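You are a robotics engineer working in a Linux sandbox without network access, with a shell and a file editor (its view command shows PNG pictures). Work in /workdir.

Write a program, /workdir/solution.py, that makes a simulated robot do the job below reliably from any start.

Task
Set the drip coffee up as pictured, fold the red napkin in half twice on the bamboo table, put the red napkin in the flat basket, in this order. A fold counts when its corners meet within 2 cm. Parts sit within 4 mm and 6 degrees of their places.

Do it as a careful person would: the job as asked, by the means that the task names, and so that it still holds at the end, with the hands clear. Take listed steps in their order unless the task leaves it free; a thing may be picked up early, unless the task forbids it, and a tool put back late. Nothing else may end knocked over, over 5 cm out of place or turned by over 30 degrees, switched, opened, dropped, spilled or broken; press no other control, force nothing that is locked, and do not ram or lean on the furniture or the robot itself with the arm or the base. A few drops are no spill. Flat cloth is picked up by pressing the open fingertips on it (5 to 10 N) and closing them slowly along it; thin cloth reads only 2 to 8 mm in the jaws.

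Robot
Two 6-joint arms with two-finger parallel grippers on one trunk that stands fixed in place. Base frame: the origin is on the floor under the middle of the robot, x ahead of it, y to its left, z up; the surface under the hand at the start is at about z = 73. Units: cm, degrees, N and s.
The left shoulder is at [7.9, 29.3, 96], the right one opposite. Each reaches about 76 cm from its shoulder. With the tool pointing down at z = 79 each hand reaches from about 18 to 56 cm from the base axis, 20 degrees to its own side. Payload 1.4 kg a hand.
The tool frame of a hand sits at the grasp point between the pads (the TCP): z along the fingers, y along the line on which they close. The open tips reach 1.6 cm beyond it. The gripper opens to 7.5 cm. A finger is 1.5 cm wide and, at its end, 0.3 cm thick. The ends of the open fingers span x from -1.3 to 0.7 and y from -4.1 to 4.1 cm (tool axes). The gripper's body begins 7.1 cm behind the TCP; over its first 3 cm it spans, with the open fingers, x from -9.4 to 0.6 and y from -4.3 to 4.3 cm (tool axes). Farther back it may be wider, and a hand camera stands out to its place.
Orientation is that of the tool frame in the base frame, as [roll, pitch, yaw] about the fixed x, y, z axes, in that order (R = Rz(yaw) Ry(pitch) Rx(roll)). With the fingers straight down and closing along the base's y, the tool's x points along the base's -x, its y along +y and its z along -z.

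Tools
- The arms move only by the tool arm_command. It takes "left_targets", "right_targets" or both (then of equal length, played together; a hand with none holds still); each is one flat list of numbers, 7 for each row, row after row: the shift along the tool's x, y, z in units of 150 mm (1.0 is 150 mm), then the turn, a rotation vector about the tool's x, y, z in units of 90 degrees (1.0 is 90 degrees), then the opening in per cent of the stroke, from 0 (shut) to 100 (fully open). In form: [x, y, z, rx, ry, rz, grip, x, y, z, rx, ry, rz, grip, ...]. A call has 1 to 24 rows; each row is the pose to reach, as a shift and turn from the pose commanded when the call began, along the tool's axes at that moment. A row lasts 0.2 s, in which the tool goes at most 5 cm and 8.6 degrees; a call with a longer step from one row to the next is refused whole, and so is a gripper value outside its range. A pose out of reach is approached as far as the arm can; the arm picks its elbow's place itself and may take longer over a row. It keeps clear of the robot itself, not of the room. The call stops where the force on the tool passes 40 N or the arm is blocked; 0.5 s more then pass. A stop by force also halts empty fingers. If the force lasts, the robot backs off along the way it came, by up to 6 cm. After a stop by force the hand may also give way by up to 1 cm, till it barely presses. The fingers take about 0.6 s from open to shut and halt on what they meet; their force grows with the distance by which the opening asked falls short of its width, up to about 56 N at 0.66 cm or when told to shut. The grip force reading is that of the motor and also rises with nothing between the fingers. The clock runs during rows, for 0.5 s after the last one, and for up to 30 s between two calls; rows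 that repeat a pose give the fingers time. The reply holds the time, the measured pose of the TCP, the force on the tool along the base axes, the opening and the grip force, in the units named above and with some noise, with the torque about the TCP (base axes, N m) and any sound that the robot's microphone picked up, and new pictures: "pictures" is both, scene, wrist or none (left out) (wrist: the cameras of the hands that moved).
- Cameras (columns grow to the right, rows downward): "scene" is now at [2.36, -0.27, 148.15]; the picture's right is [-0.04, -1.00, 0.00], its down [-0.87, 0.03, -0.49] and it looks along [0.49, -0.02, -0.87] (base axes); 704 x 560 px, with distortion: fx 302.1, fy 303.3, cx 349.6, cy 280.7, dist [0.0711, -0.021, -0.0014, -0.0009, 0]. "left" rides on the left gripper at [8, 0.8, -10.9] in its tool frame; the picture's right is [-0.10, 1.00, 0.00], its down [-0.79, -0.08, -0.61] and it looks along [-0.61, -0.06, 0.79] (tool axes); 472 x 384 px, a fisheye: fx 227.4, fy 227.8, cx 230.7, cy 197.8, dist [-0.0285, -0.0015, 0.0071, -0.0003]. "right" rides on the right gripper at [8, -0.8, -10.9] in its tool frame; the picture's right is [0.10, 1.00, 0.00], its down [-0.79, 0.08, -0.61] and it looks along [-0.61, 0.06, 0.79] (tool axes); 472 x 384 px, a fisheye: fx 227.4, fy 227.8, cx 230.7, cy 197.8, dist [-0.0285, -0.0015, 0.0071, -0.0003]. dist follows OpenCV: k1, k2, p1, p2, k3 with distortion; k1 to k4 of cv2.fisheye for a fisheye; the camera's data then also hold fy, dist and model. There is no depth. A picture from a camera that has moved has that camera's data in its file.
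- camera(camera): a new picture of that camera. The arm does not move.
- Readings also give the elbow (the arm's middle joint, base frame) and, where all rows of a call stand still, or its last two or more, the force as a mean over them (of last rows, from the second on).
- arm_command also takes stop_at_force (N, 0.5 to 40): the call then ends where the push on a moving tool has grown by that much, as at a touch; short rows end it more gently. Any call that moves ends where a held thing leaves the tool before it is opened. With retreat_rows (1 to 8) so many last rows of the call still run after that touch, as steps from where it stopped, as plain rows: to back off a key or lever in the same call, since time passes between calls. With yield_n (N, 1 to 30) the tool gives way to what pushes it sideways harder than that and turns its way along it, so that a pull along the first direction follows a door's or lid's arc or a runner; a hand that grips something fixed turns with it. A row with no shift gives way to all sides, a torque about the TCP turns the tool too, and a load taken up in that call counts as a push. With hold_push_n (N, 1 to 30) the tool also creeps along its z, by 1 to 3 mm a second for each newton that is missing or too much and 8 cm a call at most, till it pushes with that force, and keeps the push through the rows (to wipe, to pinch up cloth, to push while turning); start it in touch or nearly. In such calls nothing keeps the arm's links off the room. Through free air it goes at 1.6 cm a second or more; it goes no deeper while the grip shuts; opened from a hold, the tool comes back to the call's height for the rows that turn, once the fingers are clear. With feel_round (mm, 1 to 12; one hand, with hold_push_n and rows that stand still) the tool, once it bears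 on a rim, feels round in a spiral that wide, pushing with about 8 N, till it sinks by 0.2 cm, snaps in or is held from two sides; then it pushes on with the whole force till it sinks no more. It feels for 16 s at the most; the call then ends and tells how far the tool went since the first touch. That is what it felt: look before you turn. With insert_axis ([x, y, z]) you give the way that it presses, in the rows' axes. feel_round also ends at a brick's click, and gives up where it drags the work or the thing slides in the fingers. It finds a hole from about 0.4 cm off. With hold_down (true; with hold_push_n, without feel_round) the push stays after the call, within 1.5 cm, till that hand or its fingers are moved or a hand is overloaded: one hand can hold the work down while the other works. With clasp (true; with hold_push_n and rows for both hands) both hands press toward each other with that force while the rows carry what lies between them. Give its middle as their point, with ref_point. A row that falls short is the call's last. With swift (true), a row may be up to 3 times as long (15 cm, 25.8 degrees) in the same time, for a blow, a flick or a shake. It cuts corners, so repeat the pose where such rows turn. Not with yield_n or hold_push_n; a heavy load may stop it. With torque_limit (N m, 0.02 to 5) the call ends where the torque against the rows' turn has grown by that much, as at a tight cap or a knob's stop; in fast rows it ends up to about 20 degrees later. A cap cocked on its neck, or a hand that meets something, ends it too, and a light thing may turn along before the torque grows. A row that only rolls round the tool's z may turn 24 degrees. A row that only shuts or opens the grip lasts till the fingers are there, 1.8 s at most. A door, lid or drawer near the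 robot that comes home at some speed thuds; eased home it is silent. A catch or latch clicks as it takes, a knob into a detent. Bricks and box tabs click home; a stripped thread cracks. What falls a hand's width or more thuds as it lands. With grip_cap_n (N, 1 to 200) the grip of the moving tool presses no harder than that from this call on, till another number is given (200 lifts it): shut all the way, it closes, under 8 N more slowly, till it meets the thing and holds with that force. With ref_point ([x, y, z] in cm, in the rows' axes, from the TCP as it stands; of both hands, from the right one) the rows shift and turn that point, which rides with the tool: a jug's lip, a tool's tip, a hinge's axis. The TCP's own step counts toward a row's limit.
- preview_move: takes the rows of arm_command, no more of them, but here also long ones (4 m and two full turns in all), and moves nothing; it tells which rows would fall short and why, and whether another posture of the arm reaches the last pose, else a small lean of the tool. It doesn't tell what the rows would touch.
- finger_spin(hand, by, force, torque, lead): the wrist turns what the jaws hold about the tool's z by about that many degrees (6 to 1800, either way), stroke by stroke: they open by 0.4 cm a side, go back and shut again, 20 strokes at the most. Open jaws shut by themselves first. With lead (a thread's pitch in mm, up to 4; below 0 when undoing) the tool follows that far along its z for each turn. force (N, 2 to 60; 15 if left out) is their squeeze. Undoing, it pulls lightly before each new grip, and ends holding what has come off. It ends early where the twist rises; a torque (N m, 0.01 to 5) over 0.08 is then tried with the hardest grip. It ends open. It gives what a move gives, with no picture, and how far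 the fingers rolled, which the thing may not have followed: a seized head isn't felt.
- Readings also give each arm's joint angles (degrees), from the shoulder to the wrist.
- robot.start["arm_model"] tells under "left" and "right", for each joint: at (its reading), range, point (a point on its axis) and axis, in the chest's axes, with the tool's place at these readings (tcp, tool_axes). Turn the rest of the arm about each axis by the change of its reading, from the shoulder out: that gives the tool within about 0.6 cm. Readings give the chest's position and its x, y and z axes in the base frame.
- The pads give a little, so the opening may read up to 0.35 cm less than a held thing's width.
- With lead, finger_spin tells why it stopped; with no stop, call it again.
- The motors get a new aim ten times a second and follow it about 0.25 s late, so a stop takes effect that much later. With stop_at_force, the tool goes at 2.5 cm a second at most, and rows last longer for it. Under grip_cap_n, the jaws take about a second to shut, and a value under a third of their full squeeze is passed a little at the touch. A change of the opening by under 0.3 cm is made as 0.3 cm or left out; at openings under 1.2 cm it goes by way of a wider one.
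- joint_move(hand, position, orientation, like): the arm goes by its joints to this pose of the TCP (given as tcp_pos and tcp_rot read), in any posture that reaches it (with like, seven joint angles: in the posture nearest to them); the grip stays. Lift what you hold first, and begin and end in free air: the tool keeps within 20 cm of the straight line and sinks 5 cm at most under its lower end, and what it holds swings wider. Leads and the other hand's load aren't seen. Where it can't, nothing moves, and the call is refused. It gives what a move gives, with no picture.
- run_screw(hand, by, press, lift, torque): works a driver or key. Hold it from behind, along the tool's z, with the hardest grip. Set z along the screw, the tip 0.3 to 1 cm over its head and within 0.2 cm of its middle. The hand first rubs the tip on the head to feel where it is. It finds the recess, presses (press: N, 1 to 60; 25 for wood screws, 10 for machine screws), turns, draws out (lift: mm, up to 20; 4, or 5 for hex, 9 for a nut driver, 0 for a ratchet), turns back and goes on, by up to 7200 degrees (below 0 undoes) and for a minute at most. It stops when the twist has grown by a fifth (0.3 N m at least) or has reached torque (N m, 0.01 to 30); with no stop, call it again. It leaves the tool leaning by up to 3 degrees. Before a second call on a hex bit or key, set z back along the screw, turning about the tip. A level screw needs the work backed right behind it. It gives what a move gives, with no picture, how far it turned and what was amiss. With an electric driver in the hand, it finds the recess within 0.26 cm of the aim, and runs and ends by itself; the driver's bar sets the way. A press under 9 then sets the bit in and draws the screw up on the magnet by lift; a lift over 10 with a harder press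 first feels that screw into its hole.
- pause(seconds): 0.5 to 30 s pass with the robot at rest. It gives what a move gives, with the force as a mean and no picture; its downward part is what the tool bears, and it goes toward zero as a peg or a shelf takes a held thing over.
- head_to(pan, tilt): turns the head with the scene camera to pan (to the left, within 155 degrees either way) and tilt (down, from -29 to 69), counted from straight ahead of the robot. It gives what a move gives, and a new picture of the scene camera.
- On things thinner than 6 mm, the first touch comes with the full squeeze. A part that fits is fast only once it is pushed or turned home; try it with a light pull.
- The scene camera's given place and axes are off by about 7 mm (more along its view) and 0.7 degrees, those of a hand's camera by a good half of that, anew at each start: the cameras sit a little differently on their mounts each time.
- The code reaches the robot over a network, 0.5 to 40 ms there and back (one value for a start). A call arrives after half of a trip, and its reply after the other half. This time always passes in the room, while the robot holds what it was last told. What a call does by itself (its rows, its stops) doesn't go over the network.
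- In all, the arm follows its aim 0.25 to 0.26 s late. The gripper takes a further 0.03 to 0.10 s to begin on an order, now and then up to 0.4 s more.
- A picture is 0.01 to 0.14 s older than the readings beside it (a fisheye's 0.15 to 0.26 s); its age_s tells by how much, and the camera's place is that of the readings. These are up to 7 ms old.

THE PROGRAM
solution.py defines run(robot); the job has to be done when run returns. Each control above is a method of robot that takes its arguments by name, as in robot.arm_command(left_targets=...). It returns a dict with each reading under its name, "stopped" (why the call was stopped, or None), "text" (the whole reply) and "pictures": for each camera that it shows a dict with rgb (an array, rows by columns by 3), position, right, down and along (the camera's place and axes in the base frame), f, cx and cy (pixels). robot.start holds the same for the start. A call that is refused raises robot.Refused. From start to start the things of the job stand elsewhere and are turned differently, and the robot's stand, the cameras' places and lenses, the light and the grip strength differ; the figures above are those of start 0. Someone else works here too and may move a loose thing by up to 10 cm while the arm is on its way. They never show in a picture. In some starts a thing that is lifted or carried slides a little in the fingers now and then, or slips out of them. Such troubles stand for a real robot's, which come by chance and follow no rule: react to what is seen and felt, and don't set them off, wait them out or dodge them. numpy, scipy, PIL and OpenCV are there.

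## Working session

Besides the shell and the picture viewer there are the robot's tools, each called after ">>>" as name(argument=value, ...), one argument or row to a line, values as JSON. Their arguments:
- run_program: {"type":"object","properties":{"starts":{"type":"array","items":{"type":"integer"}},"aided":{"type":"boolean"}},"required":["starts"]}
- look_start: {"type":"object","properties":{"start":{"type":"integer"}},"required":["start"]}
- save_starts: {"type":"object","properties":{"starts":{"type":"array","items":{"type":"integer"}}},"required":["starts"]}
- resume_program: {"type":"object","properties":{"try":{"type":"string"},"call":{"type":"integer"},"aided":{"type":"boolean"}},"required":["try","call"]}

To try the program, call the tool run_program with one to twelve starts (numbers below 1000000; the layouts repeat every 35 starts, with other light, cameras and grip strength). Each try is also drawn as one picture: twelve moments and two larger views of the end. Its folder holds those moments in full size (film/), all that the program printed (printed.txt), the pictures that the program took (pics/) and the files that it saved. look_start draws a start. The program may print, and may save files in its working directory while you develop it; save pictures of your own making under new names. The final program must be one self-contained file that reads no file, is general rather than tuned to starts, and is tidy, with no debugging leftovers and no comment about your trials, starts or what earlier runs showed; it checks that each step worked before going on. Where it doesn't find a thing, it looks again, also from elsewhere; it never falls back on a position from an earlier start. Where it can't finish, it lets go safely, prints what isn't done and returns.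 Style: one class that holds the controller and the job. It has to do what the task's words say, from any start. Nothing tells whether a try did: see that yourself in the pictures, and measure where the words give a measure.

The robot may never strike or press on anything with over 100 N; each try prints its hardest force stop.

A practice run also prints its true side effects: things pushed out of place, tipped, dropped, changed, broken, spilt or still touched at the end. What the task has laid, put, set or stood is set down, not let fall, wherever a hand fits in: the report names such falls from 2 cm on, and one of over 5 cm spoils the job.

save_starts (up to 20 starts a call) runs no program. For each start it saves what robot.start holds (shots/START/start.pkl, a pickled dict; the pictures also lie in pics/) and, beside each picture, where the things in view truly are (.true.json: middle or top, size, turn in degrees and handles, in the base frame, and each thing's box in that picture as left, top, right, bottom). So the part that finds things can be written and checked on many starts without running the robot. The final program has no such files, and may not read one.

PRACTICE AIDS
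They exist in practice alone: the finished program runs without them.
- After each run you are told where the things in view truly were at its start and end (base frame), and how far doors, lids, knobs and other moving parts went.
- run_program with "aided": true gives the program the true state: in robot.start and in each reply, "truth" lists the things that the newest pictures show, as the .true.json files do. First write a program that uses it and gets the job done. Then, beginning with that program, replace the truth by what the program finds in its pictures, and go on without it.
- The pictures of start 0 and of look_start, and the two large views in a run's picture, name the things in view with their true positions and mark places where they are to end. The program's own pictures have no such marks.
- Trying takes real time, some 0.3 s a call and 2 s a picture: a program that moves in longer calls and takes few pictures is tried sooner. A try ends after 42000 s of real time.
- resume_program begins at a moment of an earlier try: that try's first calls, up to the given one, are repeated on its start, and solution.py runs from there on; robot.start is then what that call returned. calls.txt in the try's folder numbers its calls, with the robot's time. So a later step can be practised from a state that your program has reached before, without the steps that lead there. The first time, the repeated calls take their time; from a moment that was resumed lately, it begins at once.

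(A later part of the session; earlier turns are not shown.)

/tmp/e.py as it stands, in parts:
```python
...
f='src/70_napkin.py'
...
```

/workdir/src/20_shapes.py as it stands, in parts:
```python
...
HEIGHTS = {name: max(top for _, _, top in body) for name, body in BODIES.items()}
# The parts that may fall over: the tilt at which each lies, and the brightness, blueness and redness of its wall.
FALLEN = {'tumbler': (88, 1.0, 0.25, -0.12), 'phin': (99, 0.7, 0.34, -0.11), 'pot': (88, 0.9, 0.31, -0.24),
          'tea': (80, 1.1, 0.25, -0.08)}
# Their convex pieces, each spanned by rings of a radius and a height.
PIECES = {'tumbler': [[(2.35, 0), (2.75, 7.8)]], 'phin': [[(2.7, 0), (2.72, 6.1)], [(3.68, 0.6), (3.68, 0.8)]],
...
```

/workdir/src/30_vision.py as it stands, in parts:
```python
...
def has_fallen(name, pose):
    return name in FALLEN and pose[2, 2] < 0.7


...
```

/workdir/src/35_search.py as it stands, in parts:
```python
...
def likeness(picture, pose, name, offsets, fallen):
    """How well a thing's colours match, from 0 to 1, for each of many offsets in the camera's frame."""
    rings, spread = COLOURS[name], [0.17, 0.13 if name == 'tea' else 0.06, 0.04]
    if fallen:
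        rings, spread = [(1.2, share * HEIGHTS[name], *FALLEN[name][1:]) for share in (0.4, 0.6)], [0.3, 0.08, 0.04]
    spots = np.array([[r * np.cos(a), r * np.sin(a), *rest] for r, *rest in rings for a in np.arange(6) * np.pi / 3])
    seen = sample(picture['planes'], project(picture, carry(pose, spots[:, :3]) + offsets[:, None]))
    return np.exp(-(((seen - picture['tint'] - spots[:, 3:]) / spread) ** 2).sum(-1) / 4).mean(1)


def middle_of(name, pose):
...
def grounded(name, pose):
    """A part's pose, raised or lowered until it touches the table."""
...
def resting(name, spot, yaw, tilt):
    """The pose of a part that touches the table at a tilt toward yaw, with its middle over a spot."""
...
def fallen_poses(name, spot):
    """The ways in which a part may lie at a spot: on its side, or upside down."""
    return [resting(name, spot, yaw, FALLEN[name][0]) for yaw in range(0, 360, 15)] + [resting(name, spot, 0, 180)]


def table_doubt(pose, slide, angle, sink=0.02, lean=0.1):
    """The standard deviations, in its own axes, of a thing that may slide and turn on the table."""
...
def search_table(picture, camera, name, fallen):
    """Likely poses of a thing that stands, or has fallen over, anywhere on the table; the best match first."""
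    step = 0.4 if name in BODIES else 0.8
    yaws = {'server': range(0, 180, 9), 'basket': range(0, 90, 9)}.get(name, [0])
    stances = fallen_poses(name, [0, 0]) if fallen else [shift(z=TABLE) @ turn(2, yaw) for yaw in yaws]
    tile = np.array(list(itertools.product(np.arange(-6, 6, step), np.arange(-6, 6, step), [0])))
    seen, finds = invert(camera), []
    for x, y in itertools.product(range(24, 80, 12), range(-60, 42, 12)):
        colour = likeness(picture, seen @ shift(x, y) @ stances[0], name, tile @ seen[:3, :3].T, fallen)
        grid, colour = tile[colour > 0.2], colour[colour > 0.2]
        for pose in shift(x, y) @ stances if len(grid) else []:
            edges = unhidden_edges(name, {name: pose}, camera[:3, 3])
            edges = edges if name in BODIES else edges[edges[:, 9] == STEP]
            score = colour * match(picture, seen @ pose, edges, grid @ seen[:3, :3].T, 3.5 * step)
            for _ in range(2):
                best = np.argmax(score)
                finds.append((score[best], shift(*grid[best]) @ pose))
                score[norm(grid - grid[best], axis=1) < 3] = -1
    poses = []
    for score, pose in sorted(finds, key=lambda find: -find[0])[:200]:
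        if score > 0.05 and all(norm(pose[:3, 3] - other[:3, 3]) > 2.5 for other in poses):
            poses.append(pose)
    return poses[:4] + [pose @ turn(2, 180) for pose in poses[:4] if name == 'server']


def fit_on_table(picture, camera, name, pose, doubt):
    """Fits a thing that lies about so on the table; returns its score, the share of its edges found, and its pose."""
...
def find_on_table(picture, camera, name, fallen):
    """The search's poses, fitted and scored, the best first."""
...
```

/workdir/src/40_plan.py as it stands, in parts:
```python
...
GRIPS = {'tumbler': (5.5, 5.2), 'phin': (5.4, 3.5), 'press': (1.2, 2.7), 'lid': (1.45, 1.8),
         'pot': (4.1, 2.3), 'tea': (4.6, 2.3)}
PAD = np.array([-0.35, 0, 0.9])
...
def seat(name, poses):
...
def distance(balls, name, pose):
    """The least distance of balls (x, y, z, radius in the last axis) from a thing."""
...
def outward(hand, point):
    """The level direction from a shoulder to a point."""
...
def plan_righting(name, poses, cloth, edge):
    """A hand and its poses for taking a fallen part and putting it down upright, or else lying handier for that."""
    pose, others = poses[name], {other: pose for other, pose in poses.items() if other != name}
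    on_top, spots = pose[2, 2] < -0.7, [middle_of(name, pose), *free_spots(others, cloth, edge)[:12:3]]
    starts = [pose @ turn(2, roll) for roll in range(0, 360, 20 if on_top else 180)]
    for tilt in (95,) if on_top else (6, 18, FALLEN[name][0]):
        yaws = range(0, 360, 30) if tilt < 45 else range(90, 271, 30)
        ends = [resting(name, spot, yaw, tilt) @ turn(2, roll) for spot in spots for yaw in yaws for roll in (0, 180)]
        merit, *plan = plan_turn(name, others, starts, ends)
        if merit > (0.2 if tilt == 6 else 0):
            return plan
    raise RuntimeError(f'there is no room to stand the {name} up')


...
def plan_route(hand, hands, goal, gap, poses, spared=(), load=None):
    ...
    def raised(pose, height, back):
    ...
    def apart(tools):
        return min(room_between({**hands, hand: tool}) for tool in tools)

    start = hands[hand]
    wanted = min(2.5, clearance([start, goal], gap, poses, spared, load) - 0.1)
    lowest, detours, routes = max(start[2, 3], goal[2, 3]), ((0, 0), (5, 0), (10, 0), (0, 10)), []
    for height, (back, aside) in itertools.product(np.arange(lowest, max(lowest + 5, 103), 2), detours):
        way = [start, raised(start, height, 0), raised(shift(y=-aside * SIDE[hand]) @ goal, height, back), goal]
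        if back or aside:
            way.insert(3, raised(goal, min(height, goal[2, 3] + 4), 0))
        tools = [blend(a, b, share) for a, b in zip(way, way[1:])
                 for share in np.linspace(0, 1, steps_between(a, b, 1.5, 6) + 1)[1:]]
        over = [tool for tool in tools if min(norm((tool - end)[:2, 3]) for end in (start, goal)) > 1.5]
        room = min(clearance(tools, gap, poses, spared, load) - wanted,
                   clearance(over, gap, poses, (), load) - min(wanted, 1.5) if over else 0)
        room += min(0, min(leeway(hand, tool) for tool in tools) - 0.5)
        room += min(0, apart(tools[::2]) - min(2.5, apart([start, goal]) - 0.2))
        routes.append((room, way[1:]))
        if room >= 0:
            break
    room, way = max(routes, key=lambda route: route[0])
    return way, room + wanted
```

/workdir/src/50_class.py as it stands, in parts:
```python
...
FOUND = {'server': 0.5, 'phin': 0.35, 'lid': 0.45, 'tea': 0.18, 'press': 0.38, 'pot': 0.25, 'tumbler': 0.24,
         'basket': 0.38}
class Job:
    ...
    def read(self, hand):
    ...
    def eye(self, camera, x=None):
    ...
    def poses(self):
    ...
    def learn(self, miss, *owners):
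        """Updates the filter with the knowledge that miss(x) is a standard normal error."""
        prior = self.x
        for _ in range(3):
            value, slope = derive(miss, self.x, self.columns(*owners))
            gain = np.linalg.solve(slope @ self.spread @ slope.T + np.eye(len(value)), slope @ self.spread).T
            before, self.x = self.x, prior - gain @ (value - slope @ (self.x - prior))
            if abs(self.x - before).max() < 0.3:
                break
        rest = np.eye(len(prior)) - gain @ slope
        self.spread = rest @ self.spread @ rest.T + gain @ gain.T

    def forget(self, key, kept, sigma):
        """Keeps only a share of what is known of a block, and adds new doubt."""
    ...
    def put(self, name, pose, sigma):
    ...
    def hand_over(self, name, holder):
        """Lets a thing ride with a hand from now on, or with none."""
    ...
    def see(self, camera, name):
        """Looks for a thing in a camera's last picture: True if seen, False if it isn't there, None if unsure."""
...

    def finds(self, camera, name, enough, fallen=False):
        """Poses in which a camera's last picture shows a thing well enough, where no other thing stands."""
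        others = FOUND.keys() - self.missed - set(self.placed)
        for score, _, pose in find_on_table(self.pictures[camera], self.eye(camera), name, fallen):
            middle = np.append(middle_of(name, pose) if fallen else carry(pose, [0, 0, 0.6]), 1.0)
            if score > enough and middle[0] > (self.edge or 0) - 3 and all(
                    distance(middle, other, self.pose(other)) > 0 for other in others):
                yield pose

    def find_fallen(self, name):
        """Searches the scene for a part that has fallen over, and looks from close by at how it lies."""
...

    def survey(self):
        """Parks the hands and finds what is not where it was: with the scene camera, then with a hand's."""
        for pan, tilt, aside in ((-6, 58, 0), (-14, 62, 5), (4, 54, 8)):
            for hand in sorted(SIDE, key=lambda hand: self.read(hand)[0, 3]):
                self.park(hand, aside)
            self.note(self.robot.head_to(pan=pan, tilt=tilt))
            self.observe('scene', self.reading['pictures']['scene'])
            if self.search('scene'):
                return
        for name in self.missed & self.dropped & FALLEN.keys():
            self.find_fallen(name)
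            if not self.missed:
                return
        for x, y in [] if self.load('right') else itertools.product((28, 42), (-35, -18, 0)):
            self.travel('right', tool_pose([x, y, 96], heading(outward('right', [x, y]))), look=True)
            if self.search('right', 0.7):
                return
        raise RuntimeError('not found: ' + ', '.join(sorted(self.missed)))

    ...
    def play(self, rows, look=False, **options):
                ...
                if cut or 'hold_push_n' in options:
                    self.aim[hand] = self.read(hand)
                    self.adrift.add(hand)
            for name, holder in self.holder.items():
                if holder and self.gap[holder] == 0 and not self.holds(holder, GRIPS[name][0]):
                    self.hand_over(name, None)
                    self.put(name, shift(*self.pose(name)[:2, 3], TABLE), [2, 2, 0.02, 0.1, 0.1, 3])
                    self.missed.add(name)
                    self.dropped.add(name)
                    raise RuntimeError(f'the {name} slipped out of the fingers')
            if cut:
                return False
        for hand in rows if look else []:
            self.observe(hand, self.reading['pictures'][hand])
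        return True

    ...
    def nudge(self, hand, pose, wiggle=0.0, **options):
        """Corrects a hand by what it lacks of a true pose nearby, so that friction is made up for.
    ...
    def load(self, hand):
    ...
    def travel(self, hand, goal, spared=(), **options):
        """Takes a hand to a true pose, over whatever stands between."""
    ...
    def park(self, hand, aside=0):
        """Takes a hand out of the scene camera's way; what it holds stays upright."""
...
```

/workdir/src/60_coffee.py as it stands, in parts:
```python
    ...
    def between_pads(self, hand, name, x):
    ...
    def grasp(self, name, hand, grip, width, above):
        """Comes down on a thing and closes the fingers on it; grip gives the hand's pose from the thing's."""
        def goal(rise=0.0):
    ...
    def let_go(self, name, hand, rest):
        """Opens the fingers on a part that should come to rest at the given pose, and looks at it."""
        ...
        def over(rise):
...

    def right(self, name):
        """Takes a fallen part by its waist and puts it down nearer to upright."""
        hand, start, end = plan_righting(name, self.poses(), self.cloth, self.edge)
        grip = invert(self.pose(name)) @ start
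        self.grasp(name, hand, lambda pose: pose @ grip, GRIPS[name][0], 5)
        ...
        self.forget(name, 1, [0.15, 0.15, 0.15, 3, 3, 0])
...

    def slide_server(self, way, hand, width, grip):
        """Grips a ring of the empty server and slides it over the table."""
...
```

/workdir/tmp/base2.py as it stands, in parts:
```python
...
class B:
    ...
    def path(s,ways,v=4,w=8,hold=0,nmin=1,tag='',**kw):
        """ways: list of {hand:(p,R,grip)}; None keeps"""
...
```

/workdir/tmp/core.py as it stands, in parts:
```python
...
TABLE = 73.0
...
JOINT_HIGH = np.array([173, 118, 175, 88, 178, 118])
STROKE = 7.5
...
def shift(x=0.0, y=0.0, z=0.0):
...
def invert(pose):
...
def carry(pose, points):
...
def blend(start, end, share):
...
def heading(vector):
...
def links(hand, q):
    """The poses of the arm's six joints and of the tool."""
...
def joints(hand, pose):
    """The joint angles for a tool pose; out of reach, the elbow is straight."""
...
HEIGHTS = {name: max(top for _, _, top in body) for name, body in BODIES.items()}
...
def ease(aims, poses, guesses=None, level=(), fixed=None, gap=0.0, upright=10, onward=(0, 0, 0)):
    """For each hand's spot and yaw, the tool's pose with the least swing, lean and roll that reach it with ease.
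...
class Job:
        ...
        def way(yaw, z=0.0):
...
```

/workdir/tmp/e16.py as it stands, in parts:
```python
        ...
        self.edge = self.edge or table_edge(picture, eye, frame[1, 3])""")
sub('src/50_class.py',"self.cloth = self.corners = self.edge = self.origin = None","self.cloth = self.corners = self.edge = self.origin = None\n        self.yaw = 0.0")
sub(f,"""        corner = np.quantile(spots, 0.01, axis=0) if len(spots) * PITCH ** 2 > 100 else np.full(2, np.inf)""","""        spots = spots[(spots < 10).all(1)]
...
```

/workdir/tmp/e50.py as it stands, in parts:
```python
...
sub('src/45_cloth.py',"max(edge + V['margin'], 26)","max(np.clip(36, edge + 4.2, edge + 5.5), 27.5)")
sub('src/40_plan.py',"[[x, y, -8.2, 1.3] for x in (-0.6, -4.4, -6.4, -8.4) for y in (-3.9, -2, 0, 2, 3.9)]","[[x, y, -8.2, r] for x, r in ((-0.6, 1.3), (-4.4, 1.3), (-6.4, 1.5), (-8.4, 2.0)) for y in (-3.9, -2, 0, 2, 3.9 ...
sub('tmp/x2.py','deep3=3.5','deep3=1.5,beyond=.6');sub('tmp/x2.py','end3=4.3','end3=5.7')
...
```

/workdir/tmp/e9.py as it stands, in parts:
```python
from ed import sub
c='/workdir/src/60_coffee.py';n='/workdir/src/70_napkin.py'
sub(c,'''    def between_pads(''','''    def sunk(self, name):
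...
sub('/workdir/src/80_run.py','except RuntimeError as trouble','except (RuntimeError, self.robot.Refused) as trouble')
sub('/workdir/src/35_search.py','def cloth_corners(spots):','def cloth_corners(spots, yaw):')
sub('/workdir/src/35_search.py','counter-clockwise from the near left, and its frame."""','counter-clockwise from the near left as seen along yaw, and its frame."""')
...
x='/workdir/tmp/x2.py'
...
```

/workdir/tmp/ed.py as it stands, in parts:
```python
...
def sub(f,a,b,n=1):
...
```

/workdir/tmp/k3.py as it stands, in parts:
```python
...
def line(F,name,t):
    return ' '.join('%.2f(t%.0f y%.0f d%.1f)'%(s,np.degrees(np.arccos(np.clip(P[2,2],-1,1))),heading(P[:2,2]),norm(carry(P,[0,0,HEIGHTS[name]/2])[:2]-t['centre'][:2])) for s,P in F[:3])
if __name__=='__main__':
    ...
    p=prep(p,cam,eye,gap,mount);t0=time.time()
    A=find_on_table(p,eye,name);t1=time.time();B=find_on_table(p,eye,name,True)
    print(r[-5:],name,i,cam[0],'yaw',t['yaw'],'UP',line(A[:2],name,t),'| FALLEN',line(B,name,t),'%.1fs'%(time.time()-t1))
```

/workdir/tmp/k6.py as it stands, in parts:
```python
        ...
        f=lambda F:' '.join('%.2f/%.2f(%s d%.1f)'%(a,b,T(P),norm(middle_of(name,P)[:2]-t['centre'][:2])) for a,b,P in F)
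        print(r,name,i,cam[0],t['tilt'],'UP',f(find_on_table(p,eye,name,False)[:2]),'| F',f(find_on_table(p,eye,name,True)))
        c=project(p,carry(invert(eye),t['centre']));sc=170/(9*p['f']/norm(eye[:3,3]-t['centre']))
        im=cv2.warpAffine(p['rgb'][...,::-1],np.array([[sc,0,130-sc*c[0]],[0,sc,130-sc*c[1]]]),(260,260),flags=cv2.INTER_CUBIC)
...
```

View /workdir/tmp/a.png

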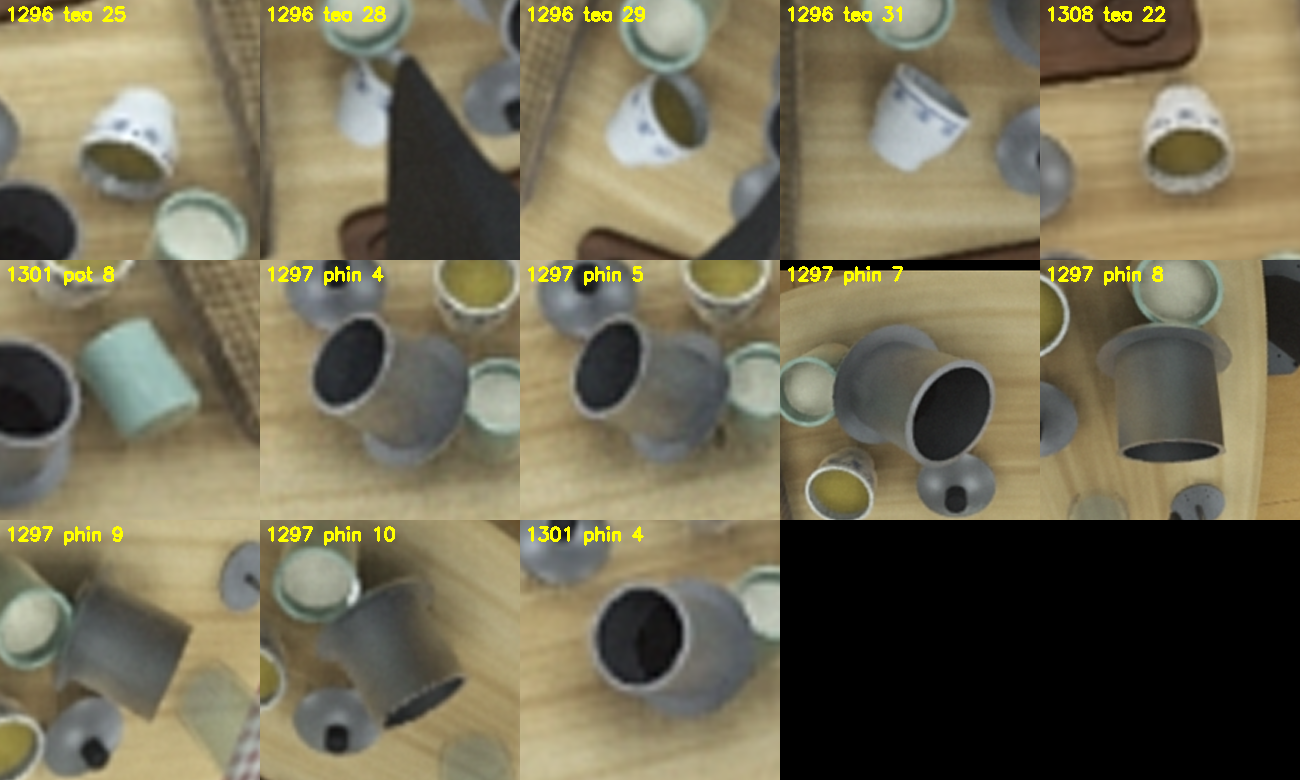

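```bash
cd /workdir; python3 - <<'EOF'
import sys; sys.path.insert(0,'tmp')
from ed import sub
sub('src/20_shapes.py','''# The parts that may fall over: the tilt at which each lies, and the brightness, blueness and redness of its wall.
FALLEN = {'tumbler': (88, 1.0, 0.25, -0.12), 'phin': (99, 0.7, 0.34, -0.11), 'pot': (88, 0.9, 0.31, -0.24),
          'tea': (80, 1.1, 0.25, -0.08)}
''','''# The parts that may fall over: the tilts at which each lies, and the brightness, blueness and redness of its wall.
FALLEN = {'tumbler': ([88], 1.0, 0.25, -0.12), 'phin': ([99, 44], 0.6, 0.3, -0.1), 'pot': ([88], 0.9, 0.31, -0.24),
          'tea': ([80], 1.1, 0.25, -0.08)}
''')
sub('src/30_vision.py','pose[2, 2] < 0.7','pose[2, 2] < 0.8')
sub('src/35_search.py','''    return [resting(name, spot, yaw, FALLEN[name][0]) for yaw in range(0, 360, 15)] + [resting(name, spot, 0, 180)]
''','''    ways = [(0, 180), *itertools.product(range(0, 360, 15), FALLEN[name][0])]
    return [resting(name, spot, yaw, tilt) for yaw, tilt in ways]
''')
sub('src/35_search.py',"[:200]:","[:8 * len(stances) + 200]:")
sub('src/35_search.py',"return poses[:4] + [","return poses[:12 if fallen else 4] + [")
sub('src/40_plan.py','(6, 18, FALLEN[name][0])','(6, 18, FALLEN[name][0][0])')
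sub('src/40_plan.py','''        if back or aside:
            way.insert(3, raised(goal, min(height, goal[2, 3] + 4), 0))
''','''        if back or aside:
            way.insert(3, raised(goal, min(height, goal[2, 3] + 4), 0))
        halfway = blend(*way[1:3], 0.5)
        if abs(joints(hand, halfway)[5]) > JOINT_HIGH[5]:  # the wrist has to roll the long way round
            halfway[:3, :3] = links(hand, (joints(hand, way[1]) + joints(hand, way[2])) / 2)[-1][:3, :3]
            way.insert(2, halfway)
''')
s=open('src/50_class.py').read()
a=s.index('    def finds(self');b=s.index('    def survey(self')
s=s[:a]+'''    def finds(self, camera, name, strictness):
        """The poses in which a camera's last picture shows a thing where no other stands, the likeliest first."""
        others = FOUND.keys() - self.missed - set(self.placed)
        for fallen in (False, True) if name in self.dropped else (False,):
            for score, _, pose in find_on_table(self.pictures[camera], self.eye(camera), name, fallen):
                middle = np.append(middle_of(name, pose) if fallen else carry(pose, [0, 0, 0.6]), 1.0)
                near = not fallen or norm(middle[:3] - self.pose(name)[:3, 3]) < 25
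                if score > FOUND[name] * strictness and near and middle[0] > (self.edge or 0) - 3 and all(
                        distance(middle, other, self.pose(other)) > 0 for other in others):
                    yield pose

    def search(self, camera, strictness=1.0):
        """Searches the table in a camera's last picture for the missed things; tells whether all are found."""
        for name in FOUND:
            if name not in self.missed or self.holder.get(name):
                continue
            for pose in self.finds(camera, name, strictness):
                self.put(name, pose, table_doubt(pose, 1, 3))
                if self.see(camera, name) or strictness == 1:
                    self.missed.discard(name)
                    break
            for part in self.placed if name == 'server' else []:
                self.put(part, seat(part, self.poses()), [0.5, 0.5, 0.1, 1.5, 1.5, 0])
        return not self.missed & {name for name in FOUND if not self.holder.get(name)}

'''+s[b:]
open('src/50_class.py','w').write(s)
sub('src/50_class.py','''        for name in self.missed & self.dropped & FALLEN.keys():
            self.find_fallen(name)
            if not self.missed:
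                return
''','')
sub('src/50_class.py','self.dropped.add(name)','self.dropped |= {name} & FALLEN.keys()')
s=open('src/60_coffee.py').read()
a=s.index('    def right(self');b=s.index('    def slide_server(self')
s=s[:a]+'''    def inspect(self, name):
        """Looks at a dropped part from close by and from two sides; tells whether it stands, or learns how it lies."""
        spot = middle_of(name, self.pose(name))
        hand, merits = 'left' if spot[1] > 0 else 'right', 0
        self.park('left' if hand == 'right' else 'right')
        self.put(name, shift(*spot[:2], TABLE), [1, 1, 0.02, 0.1, 0.1, 3])
        for sides, swing in enumerate((-40, 40)):
            aim = spot + [0, 0, 8], heading(outward(hand, spot)) + swing
            self.travel(hand, ease({hand: aim}, self.poses(), gap=STROKE)[0][hand], gap=STROKE, look=True)
            stands = name not in self.missed and (not sides or stands)
            fits = [fit_on_table(self.pictures[hand], self.eye(hand), name, way, 1) for way in fallen_poses(name, spot)]
            merits += np.array([score + share for score, share, _ in fits])
        if not stands:
            self.put(name, fits[np.argmax(merits)][2], table_doubt(fits[np.argmax(merits)][2], 0.5, 4, 0.2))
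            self.missed.discard(name)
        if not stands and not self.see(hand, name):
            raise RuntimeError(f'the {name} is not where it seemed to have fallen')
        return stands

    def turn_up(self, name):
        """Takes a fallen part by its waist and puts it down nearer to upright."""
        hand, start, end = plan_righting(name, self.poses(), self.cloth, self.edge)
        grip = invert(self.pose(name)) @ start
        self.grasp(name, hand, lambda pose: pose @ grip, GRIPS[name][0], 5)
        self.origin = np.append(carry(end, PAD)[:2], TABLE), heading(end[:2, 1]) - 90
        self.forget(name, 1, [0.15, 0.15, 0.15, 3, 3, 0])
        self.learn(lambda x: self.between_pads(hand, name, x), hand, name)
        self.hand_over(name, hand)
        self.travel(hand, shift(z=2) @ end, speed=2.0, look=True)
        for _ in range(4):
            self.nudge(hand, grounded(name, self.pose(name)) @ invert(self.load(hand)[1]), look=True)
        pose = self.pose(name)
        self.let_go(name, hand, pose if has_fallen(name, pose) else shift(*pose[:2, 3], TABLE))

    def recover(self, name):
        """Stands a dropped part up again if it has fallen over."""
        for _ in range(4):
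            if self.inspect(name):
                self.dropped.remove(name)
                return
            self.turn_up(name)
        raise RuntimeError(f'the {name} does not stand')

'''+s[b:]
open('src/60_coffee.py','w').write(s)
sub('src/60_coffee.py','''        for _ in range(3):
            if has_fallen(name, self.pose(name)):
                self.right(name)
''','''        if name in self.dropped:
            self.recover(name)
''')
EOF
./build.sh; cd tmp; python3 - <<'EOF'
s=open('k6.py').read()
s=s.replace("f(find_on_table(p,eye,name,True)))","f([x for x in find_on_table(p,eye,name,True) if all(distance(np.append(middle_of(name,x[2]),1),o,j.pose(o))>0 for o in FOUND if o!=name) and norm(middle_of(name,x[2])-t['centre'])<25][:3]))")
s=s.replace("        c=project","        if cam!='scene': print('      close',f(sorted([fit_on_table(p,eye,name,w,1) for w in fallen_poses(name,t['centre'])],key=lambda x:-x[0]-x[1])[:4]))\n        c=project")
open('k6.py','w').write(s)
EOF
python3 k6.py
```

```text
1296 tea 25 s 86 UP 0.09/0.39(t0 y92 d6.7) 0.05/0.30(t0 y121 d3.4) | F 
1296 tea 28 r 86 UP  | F 
      close 0.19/0.42(t80 y155 d2.2) 0.19/0.38(t80 y159 d2.3) 0.26/0.30(t80 y76 d1.3) 0.17/0.38(t80 y-4 d2.4)
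1296 tea 29 r 86 UP  | F 0.43/0.75(t80 y150 d0.2) 0.38/0.15(t80 y47 d1.1)
      close 0.43/0.80(t80 y150 d0.2) 0.43/0.65(t80 y158 d0.2) 0.35/0.47(t80 y137 d0.3) 0.34/0.40(t80 y124 d0.3)
1296 tea 31 r 86 UP  | F 0.64/0.70(t80 y153 d0.4) 0.47/0.23(t80 y-77 d0.7)
      close 0.66/0.75(t80 y148 d0.4) 0.64/0.65(t80 y141 d0.4) 0.63/0.50(t80 y159 d0.5) 0.41/0.55(t80 y87 d0.2)
1308 tea 22 s 72 UP 0.23/0.48(t0 y91 d2.3) 0.06/0.26(t0 y-102 d12.7) | F 
1301 pot 8 s 89 UP 0.17/0.42(t0 y97 d33.8) 0.15/0.32(t0 y-116 d36.5) | F 0.92/0.65(t88 y-177 d1.0) 0.92/0.61(t88 y1 d0.8) 0.70/0.22(t180 y-111 d0.7)
1297 phin 4 s 44 UP 0.13/0.08(t0 y-67 d56.7) 0.13/0.09(t0 y-102 d46.1) | F 0.51/0.26(t44 y30 d4.4) 0.49/0.24(t99 y178 d5.3) 0.42/0.17(t180 y170 d5.3)
1297 phin 5 s 44 UP 0.18/0.11(t0 y177 d53.9) 0.14/0.24(t0 y-106 d1.4) | F 0.54/0.20(t99 y-180 d5.2) 0.51/0.31(t44 y32 d4.5) 0.43/0.43(t44 y76 d0.4)
1297 phin 7 r 44 UP 0.14/0.20(t0 y110 d1.4) 0.02/0.00(t0 y-108 d10.0) | F 0.35/0.51(t44 y76 d0.5) 0.27/0.31(t44 y-152 d0.3)
      close 0.33/0.49(t44 y77 d0.6) 0.31/0.31(t44 y-154 d0.3) 0.27/0.32(t44 y85 d0.4) 0.24/0.36(t44 y-158 d0.3)
1297 phin 8 r 44 UP 0.21/0.18(t0 y-129 d11.0) 0.15/0.11(t0 y53 d17.7) | F 0.61/0.59(t44 y79 d0.6) 0.43/0.39(t99 y-91 d0.5) 0.23/0.17(t180 y-155 d0.4)
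      close 0.62/0.51(t44 y77 d0.6) 0.43/0.38(t99 y-91 d0.5) 0.40/0.33(t99 y90 d0.6) 0.38/0.34(t99 y75 d0.5)
1297 phin 9 r 44 UP 0.10/0.15(t0 y168 d24.6) 0.07/0.07(t0 y36 d46.2) | F 0.46/0.29(t99 y-1 d2.0) 0.41/0.27(t44 y62 d1.2) 0.39/0.29(t180 y-107 d1.6)
      close 0.48/0.33(t99 y-1 d2.0) 0.43/0.34(t44 y79 d0.3) 0.44/0.31(t44 y60 d0.8) 0.42/0.29(t99 y16 d2.2)
1297 phin 10 r 44 UP 0.10/0.20(t0 y-145 d20.2) 0.09/0.23(t0 y-7 d37.2) | F 0.51/0.47(t44 y76 d0.6) 0.39/0.24(t99 y-119 d1.6) 0.38/0.20(t44 y-87 d19.7)
      close 0.51/0.43(t44 y76 d0.5) 0.43/0.31(t44 y87 d0.6) 0.42/0.30(t44 y65 d0.1) 0.38/0.29(t99 y-135 d1.6)
1301 phin 4 s 43 UP 0.36/0.23(t0 y-165 d0.7) 0.18/0.24(t0 y-64 d39.1) | F 0.47/0.20(t44 y-136 d1.8) 0.46/0.13(t44 y-59 d2.1) 0.43/0.14(t99 y178 d2.2)
```

```bash
cd /workdir; python3 - <<'EOF'
import sys; sys.path.insert(0,'tmp')
from ed import sub
sub('src/35_search.py','''        rings, spread = [(1.2, share * HEIGHTS[name], *FALLEN[name][1:]) for share in (0.4, 0.6)], [0.3, 0.08, 0.04]
''','''        rings = [(0.5 * share + 1.1, share * HEIGHTS[name], *FALLEN[name][1:]) for share in (0.1, 0.35, 0.7)]
        spread = [0.3, 0.08, 0.04]
''')
sub('src/35_search.py',"key=lambda find: -find[0])\n\n\n# The spots","key=lambda find: -find[0] - fallen * find[1])\n\n\n# The spots")
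EOF
./build.sh; cd tmp; python3 k6.py; sed -i 's/A=find_on_table(p,eye,name);/A=find_on_table(p,eye,name,False);/; s/for s,P in F\[:3\]/for s,_,P in F[:3]/' k3.py; python3 k3.py | cut -c1-200
```

```text
1296 tea 25 s 86 UP 0.09/0.39(t0 y92 d6.7) 0.05/0.30(t0 y121 d3.4) | F 
1296 tea 28 r 86 UP  | F 
      close 0.24/0.42(t80 y155 d2.2) 0.23/0.38(t80 y159 d2.3) 0.17/0.38(t80 y-4 d2.4) 0.24/0.30(t80 y62 d1.1)
1296 tea 29 r 86 UP  | F 0.47/0.75(t80 y150 d0.2)
      close 0.47/0.80(t80 y150 d0.2) 0.48/0.65(t80 y158 d0.2) 0.46/0.47(t80 y137 d0.3) 0.39/0.40(t80 y124 d0.3)
1296 tea 31 r 86 UP  | F 0.63/0.70(t80 y153 d0.4) 0.45/0.53(t80 y43 d1.0) 0.48/0.23(t80 y-77 d0.7)
      close 0.65/0.75(t80 y148 d0.4) 0.66/0.65(t80 y141 d0.4) 0.63/0.50(t80 y159 d0.5) 0.51/0.55(t80 y87 d0.2)
1308 tea 22 s 72 UP 0.23/0.48(t0 y91 d2.3) 0.06/0.26(t0 y-102 d12.7) | F 
1301 pot 8 s 89 UP 0.17/0.42(t0 y97 d33.8) 0.15/0.32(t0 y-116 d36.5) | F 0.92/0.74(t88 y-175 d1.0) 0.78/0.58(t88 y-0 d0.7) 0.64/0.22(t180 y-111 d0.7)
1297 phin 4 s 44 UP 0.13/0.08(t0 y-67 d56.7) 0.13/0.09(t0 y-102 d46.1) | F 0.49/0.34(t99 y60 d0.7) 0.48/0.26(t44 y30 d4.4) 0.48/0.24(t99 y178 d5.3)
1297 phin 5 s 44 UP 0.18/0.11(t0 y177 d53.9) 0.14/0.24(t0 y-106 d1.4) | F 0.45/0.43(t44 y76 d0.4) 0.44/0.44(t99 y31 d0.5) 0.52/0.24(t99 y179 d5.2)
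1297 phin 7 r 44 UP 0.14/0.20(t0 y110 d1.4) 0.02/0.00(t0 y-108 d10.0) | F 0.37/0.51(t44 y76 d0.5) 0.29/0.31(t44 y-152 d0.3)
      close 0.37/0.49(t44 y77 d0.6) 0.34/0.31(t44 y-154 d0.3) 0.33/0.32(t44 y85 d0.4) 0.26/0.36(t44 y-158 d0.3)
1297 phin 8 r 44 UP 0.21/0.18(t0 y-129 d11.0) 0.15/0.11(t0 y53 d17.7) | F 0.57/0.59(t44 y79 d0.6) 0.40/0.39(t99 y-91 d0.5) 0.19/0.26(t44 y-122 d6.8)
      close 0.59/0.51(t44 y77 d0.6) 0.41/0.38(t99 y-91 d0.5) 0.39/0.33(t99 y90 d0.6) 0.36/0.34(t99 y75 d0.5)
1297 phin 9 r 44 UP 0.10/0.15(t0 y168 d24.6) 0.07/0.07(t0 y36 d46.2) | F 0.39/0.40(t44 y79 d0.6) 0.42/0.27(t44 y-45 d1.7) 0.36/0.29(t99 y-119 d1.7)
      close 0.49/0.33(t99 y-1 d2.0) 0.40/0.34(t44 y79 d0.3) 0.44/0.29(t99 y16 d2.2) 0.45/0.26(t44 y-73 d1.9)
1297 phin 10 r 44 UP 0.10/0.20(t0 y-145 d20.2) 0.09/0.23(t0 y-7 d37.2) | F 0.49/0.47(t44 y76 d0.6) 0.37/0.24(t99 y-119 d1.6) 0.37/0.20(t44 y-87 d19.7)
      close 0.49/0.43(t44 y76 d0.5) 0.43/0.31(t44 y87 d0.6) 0.39/0.30(t44 y65 d0.1) 0.36/0.29(t99 y-135 d1.6)
1301 phin 4 s 43 UP 0.36/0.23(t0 y-165 d0.7) 0.18/0.24(t0 y-64 d39.1) | F 0.42/0.35(t99 y-90 d2.0) 0.37/0.36(t44 y16 d9.6) 0.44/0.21(t44 y28 d2.2)
t1236 tumbler 6 s yaw -53.0 UP 0.17(t0 y95 d1.4) 0.16(t0 y10 d28.4) | FALLEN 0.72(t88 y-136 d1.2) 0.66(t88 y33 d1.1) 0.49(t180 y-80 d21.7) 1.4s
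t1236 tumbler 7 s yaw -53.0 UP 0.17(t0 y-134 d28.1) 0.15(t0 y-60 d0.7) | FALLEN 0.72(t88 y-136 d1.3) 0.63(t88 y33 d1.2) 0.47(t180 y-77 d22.2) 1.4s
t1236 tumbler 8 s yaw -53.0 UP 0.17(t0 y-34 d28.5) 0.13(t0 y68 d0.9) | FALLEN 0.72(t88 y-135 d0.9) 0.70(t88 y33 d1.1) 0.48(t88 y1 d22.6) 1.4s
t1236 tumbler 9 r yaw -53.0 UP 0.11(t0 y65 d2.5) 0.11(t0 y-7 d60.2) | FALLEN 0.49(t88 y49 d1.0) 0.35(t88 y-82 d20.4) 0.37(t88 y-145 d21.4) 1.3s
t1236 tumbler 10 r yaw -53.0 UP 0.11(t0 y-66 d39.0) 0.10(t0 y111 d27.4) | FALLEN 0.44(t88 y14 d52.4) 0.41(t88 y119 d54.4) 0.41(t88 y-151 d52.4) 1.0s
t1236 tumbler 11 r yaw -53.0 UP 0.12(t0 y59 d0.5) 0.09(t0 y123 d40.2) | FALLEN 0.68(t88 y43 d1.2) 0.38(t88 y-82 d20.7) 0.48(t88 y-135 d1.5) 0.9s
t1236 tumbler 12 r yaw -53.0 UP 0.14(t0 y-92 d26.6) 0.11(t0 y26 d1.3) | FALLEN 0.58(t88 y46 d0.7) 0.43(t88 y34 d23.0) 0.51(t88 y-138 d1.5) 1.2s
t1238 tea 108 s yaw -175.0 UP 0.05(t0 y-76 d21.4) 0.05(t0 y-78 d17.3) | FALLEN 0.75(t180 y89 d1.3) 0.77(t80 y15 d1.6) 0.68(t80 y-167 d1.5) 1.4s
t1238 tea 109 s yaw -175.0 UP 0.06(t0 y-102 d17.0) 0.04(t0 y-175 d37.3) | FALLEN 0.73(t180 y69 d1.3) 0.74(t80 y-179 d1.3) 0.78(t80 y-15 d1.7) 1.5s
t1238 tea 110 s yaw -175.0 UP 0.05(t0 y65 d19.3) 0.05(t0 y94 d22.5) | FALLEN 0.76(t180 y123 d1.2) 0.76(t80 y165 d1.0) 0.69(t80 y-18 d35.5) 1.5s
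t1238 tea 111 r yaw -175.0 UP  | FALLEN 0.84(t180 y34 d0.3) 0.84(t80 y-122 d0.3) 0.77(t80 y61 d1.0) 1.3s
t1238 tea 112 r yaw -175.0 UP  | FALLEN 0.35(t80 y16 d43.4) 0.32(t80 y-92 d42.3) 0.23(t80 y-137 d39.9) 1.1s
t1238 tea 113 r yaw -175.0 UP  | FALLEN 0.69(t180 y155 d1.8) 0.65(t80 y-164 d1.7) 0.57(t80 y71 d34.0) 0.9s
t1238 tea 114 r yaw -175.0 UP  | FALLEN 0.78(t180 y47 d0.7) 0.78(t80 y-105 d0.7) 0.73(t80 y75 d1.1) 1.5s
rt667 pot 60 s yaw -87.0 UP 0.12(t0 y123 d0.6) 0.10(t0 y31 d39.2) | FALLEN 0.75(t88 y0 d0.4) 0.86(t88 y168 d0.3) 0.79(t180 y-117 d0.7) 0.2s
rt667 pot 61 r yaw -87.0 UP 0.22(t0 y7 d39.6) 0.14(t0 y-31 d26.2) | FALLEN 0.62(t88 y-177 d0.4) 0.43(t88 y-1 d0.3) 0.55(t88 y-155 d2.9) 0.5s
rt667 pot 62 s yaw -87.0 UP 0.11(t0 y161 d0.6) 0.10(t0 y58 d39.1) | FALLEN 0.88(t88 y179 d0.4) 0.75(t88 y-0 d0.4) 0.81(t180 y-101 d0.6) 0.2s
rt667 pot 63 r yaw -87.0 UP 0.21(t0 y5 d39.5) 0.16(t0 y-21 d38.6) | FALLEN 0.45(t88 y2 d0.3) 0.61(t88 y-179 d0.4) 0.59(t88 y-151 d2.6) 0.5s
rt667 pot 64 s yaw -87.0 UP 0.11(t0 y11 d0.7) 0.10(t0 y65 d39.0) | FALLEN 0.75(t88 y-0 d0.4) 0.86(t88 y168 d0.3) 0.83(t180 y-115 d0.6) 0.2s
rt667 pot 65 r yaw -87.0 UP 0.23(t0 y19 d39.6) 0.14(t0 y32 d38.6) | FALLEN 0.63(t88 y-178 d0.4) 0.43(t88 y1 d0.4) 0.60(t88 y-154 d2.7) 0.5s
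rt667 pot 67 r yaw -87.0 UP 0.22(t0 y-5 d39.6) 0.14(t0 y159 d26.0) | FALLEN 0.44(t88 y1 d0.4) 0.61(t88 y-180 d0.4) 0.59(t88 y-154 d2.7) 0.4s
art44 phin 18 s yaw 171.0 UP 0.31(t0 y-88 d36.0) 0.18(t0 y-39 d30.1) | FALLEN 0.71(t44 y164 d23.9) 0.63(t99 y-30 d25.2) 0.55(t99 y-107 d1.0) 2.5s
art44 phin 20 s yaw 171.0 UP 0.17(t0 y-94 d27.6) 0.09(t0 y32 d36.1) | FALLEN 0.71(t44 y164 d23.9) 0.56(t99 y-107 d1.1) 0.59(t99 y-47 d24.5) 2.7s
art44 phin 21 s yaw 171.0 UP 0.22(t0 y-143 d34.3) 0.07(t0 y-9 d31.8) | FALLEN 0.71(t44 y162 d23.8) 0.58(t99 y-47 d24.7) 0.66(t44 y-166 d2.0) 2.4s
```

```bash
cd /workdir && ls src tmp/*.py | head -100 && wc -l src/*.py && cat build.sh
```

```text
tmp/70_v10.py
tmp/70_v11.py
tmp/70_v6.py
tmp/70_v8.py
tmp/70_v9.py
tmp/base.py
tmp/base2.py
tmp/cam.py
tmp/col.py
tmp/core.py
tmp/cs.py
tmp/dbg.py
tmp/e.py
tmp/e1.py
tmp/e10.py
tmp/e11.py
tmp/e16.py
tmp/e2.py
tmp/e3.py
tmp/e4.py
tmp/e44.py
tmp/e45.py
tmp/e46.py
tmp/e47.py
tmp/e48.py
tmp/e48b.py
tmp/e49.py
tmp/e5.py
tmp/e50.py
tmp/e53.py
tmp/e6.py
tmp/e9.py
tmp/ed.py
tmp/edge1.py
tmp/err0.py
tmp/err1.py
tmp/expo.py
tmp/f10.py
tmp/f11.py
tmp/f12.py
tmp/f13.py
tmp/f14.py
tmp/f15.py
tmp/f16.py
tmp/f17.py
tmp/f18.py
tmp/f19.py
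tmp/f2.py
tmp/f20.py
tmp/f21.py
tmp/f22.py
tmp/f23.py
tmp/f24.py
tmp/f25.py
tmp/f26.py
tmp/f27.py
tmp/f28.py
tmp/f29.py
tmp/f3.py
tmp/f30.py
tmp/f31.py
tmp/f32.py
tmp/f33.py
tmp/f34.py
tmp/f35.py
tmp/f36.py
tmp/f37.py
tmp/f38.py
tmp/f39.py
tmp/f4.py
tmp/f40.py
tmp/f41.py
tmp/f42.py
tmp/f43.py
tmp/f44.py
tmp/f45.py
tmp/f46.py
tmp/f47.py
tmp/f48.py
tmp/f49.py
tmp/f5.py
tmp/f50.py
tmp/f51.py
tmp/f52.py
tmp/f53.py
tmp/f54.py
tmp/f55.py
tmp/f56.py
tmp/f57.py
tmp/f58.py
tmp/f59.py
tmp/f6.py
tmp/f60.py
tmp/f61.py
tmp/f62.py
tmp/f63.py
tmp/f7.py
tmp/f70.py
tmp/f71.py
tmp/f72.py
   159 src/10_geom.py
    88 src/20_shapes.py
   251 src/30_vision.py
   141 src/35_search.py
   251 src/40_plan.py
    98 src/45_cloth.py
   364 src/50_class.py
   217 src/60_coffee.py
   467 src/70_napkin.py
    60 src/80_run.py
  2096 total
#!/bin/bash
cd /workdir; cat src/[0-9]*.py > tmp/core.py
cp tmp/core.py solution.py; for f in "$@"; do cat tmp/$f.py >> solution.py; done
python3 -c "import ast;ast.parse(open('/workdir/solution.py').read())"
```

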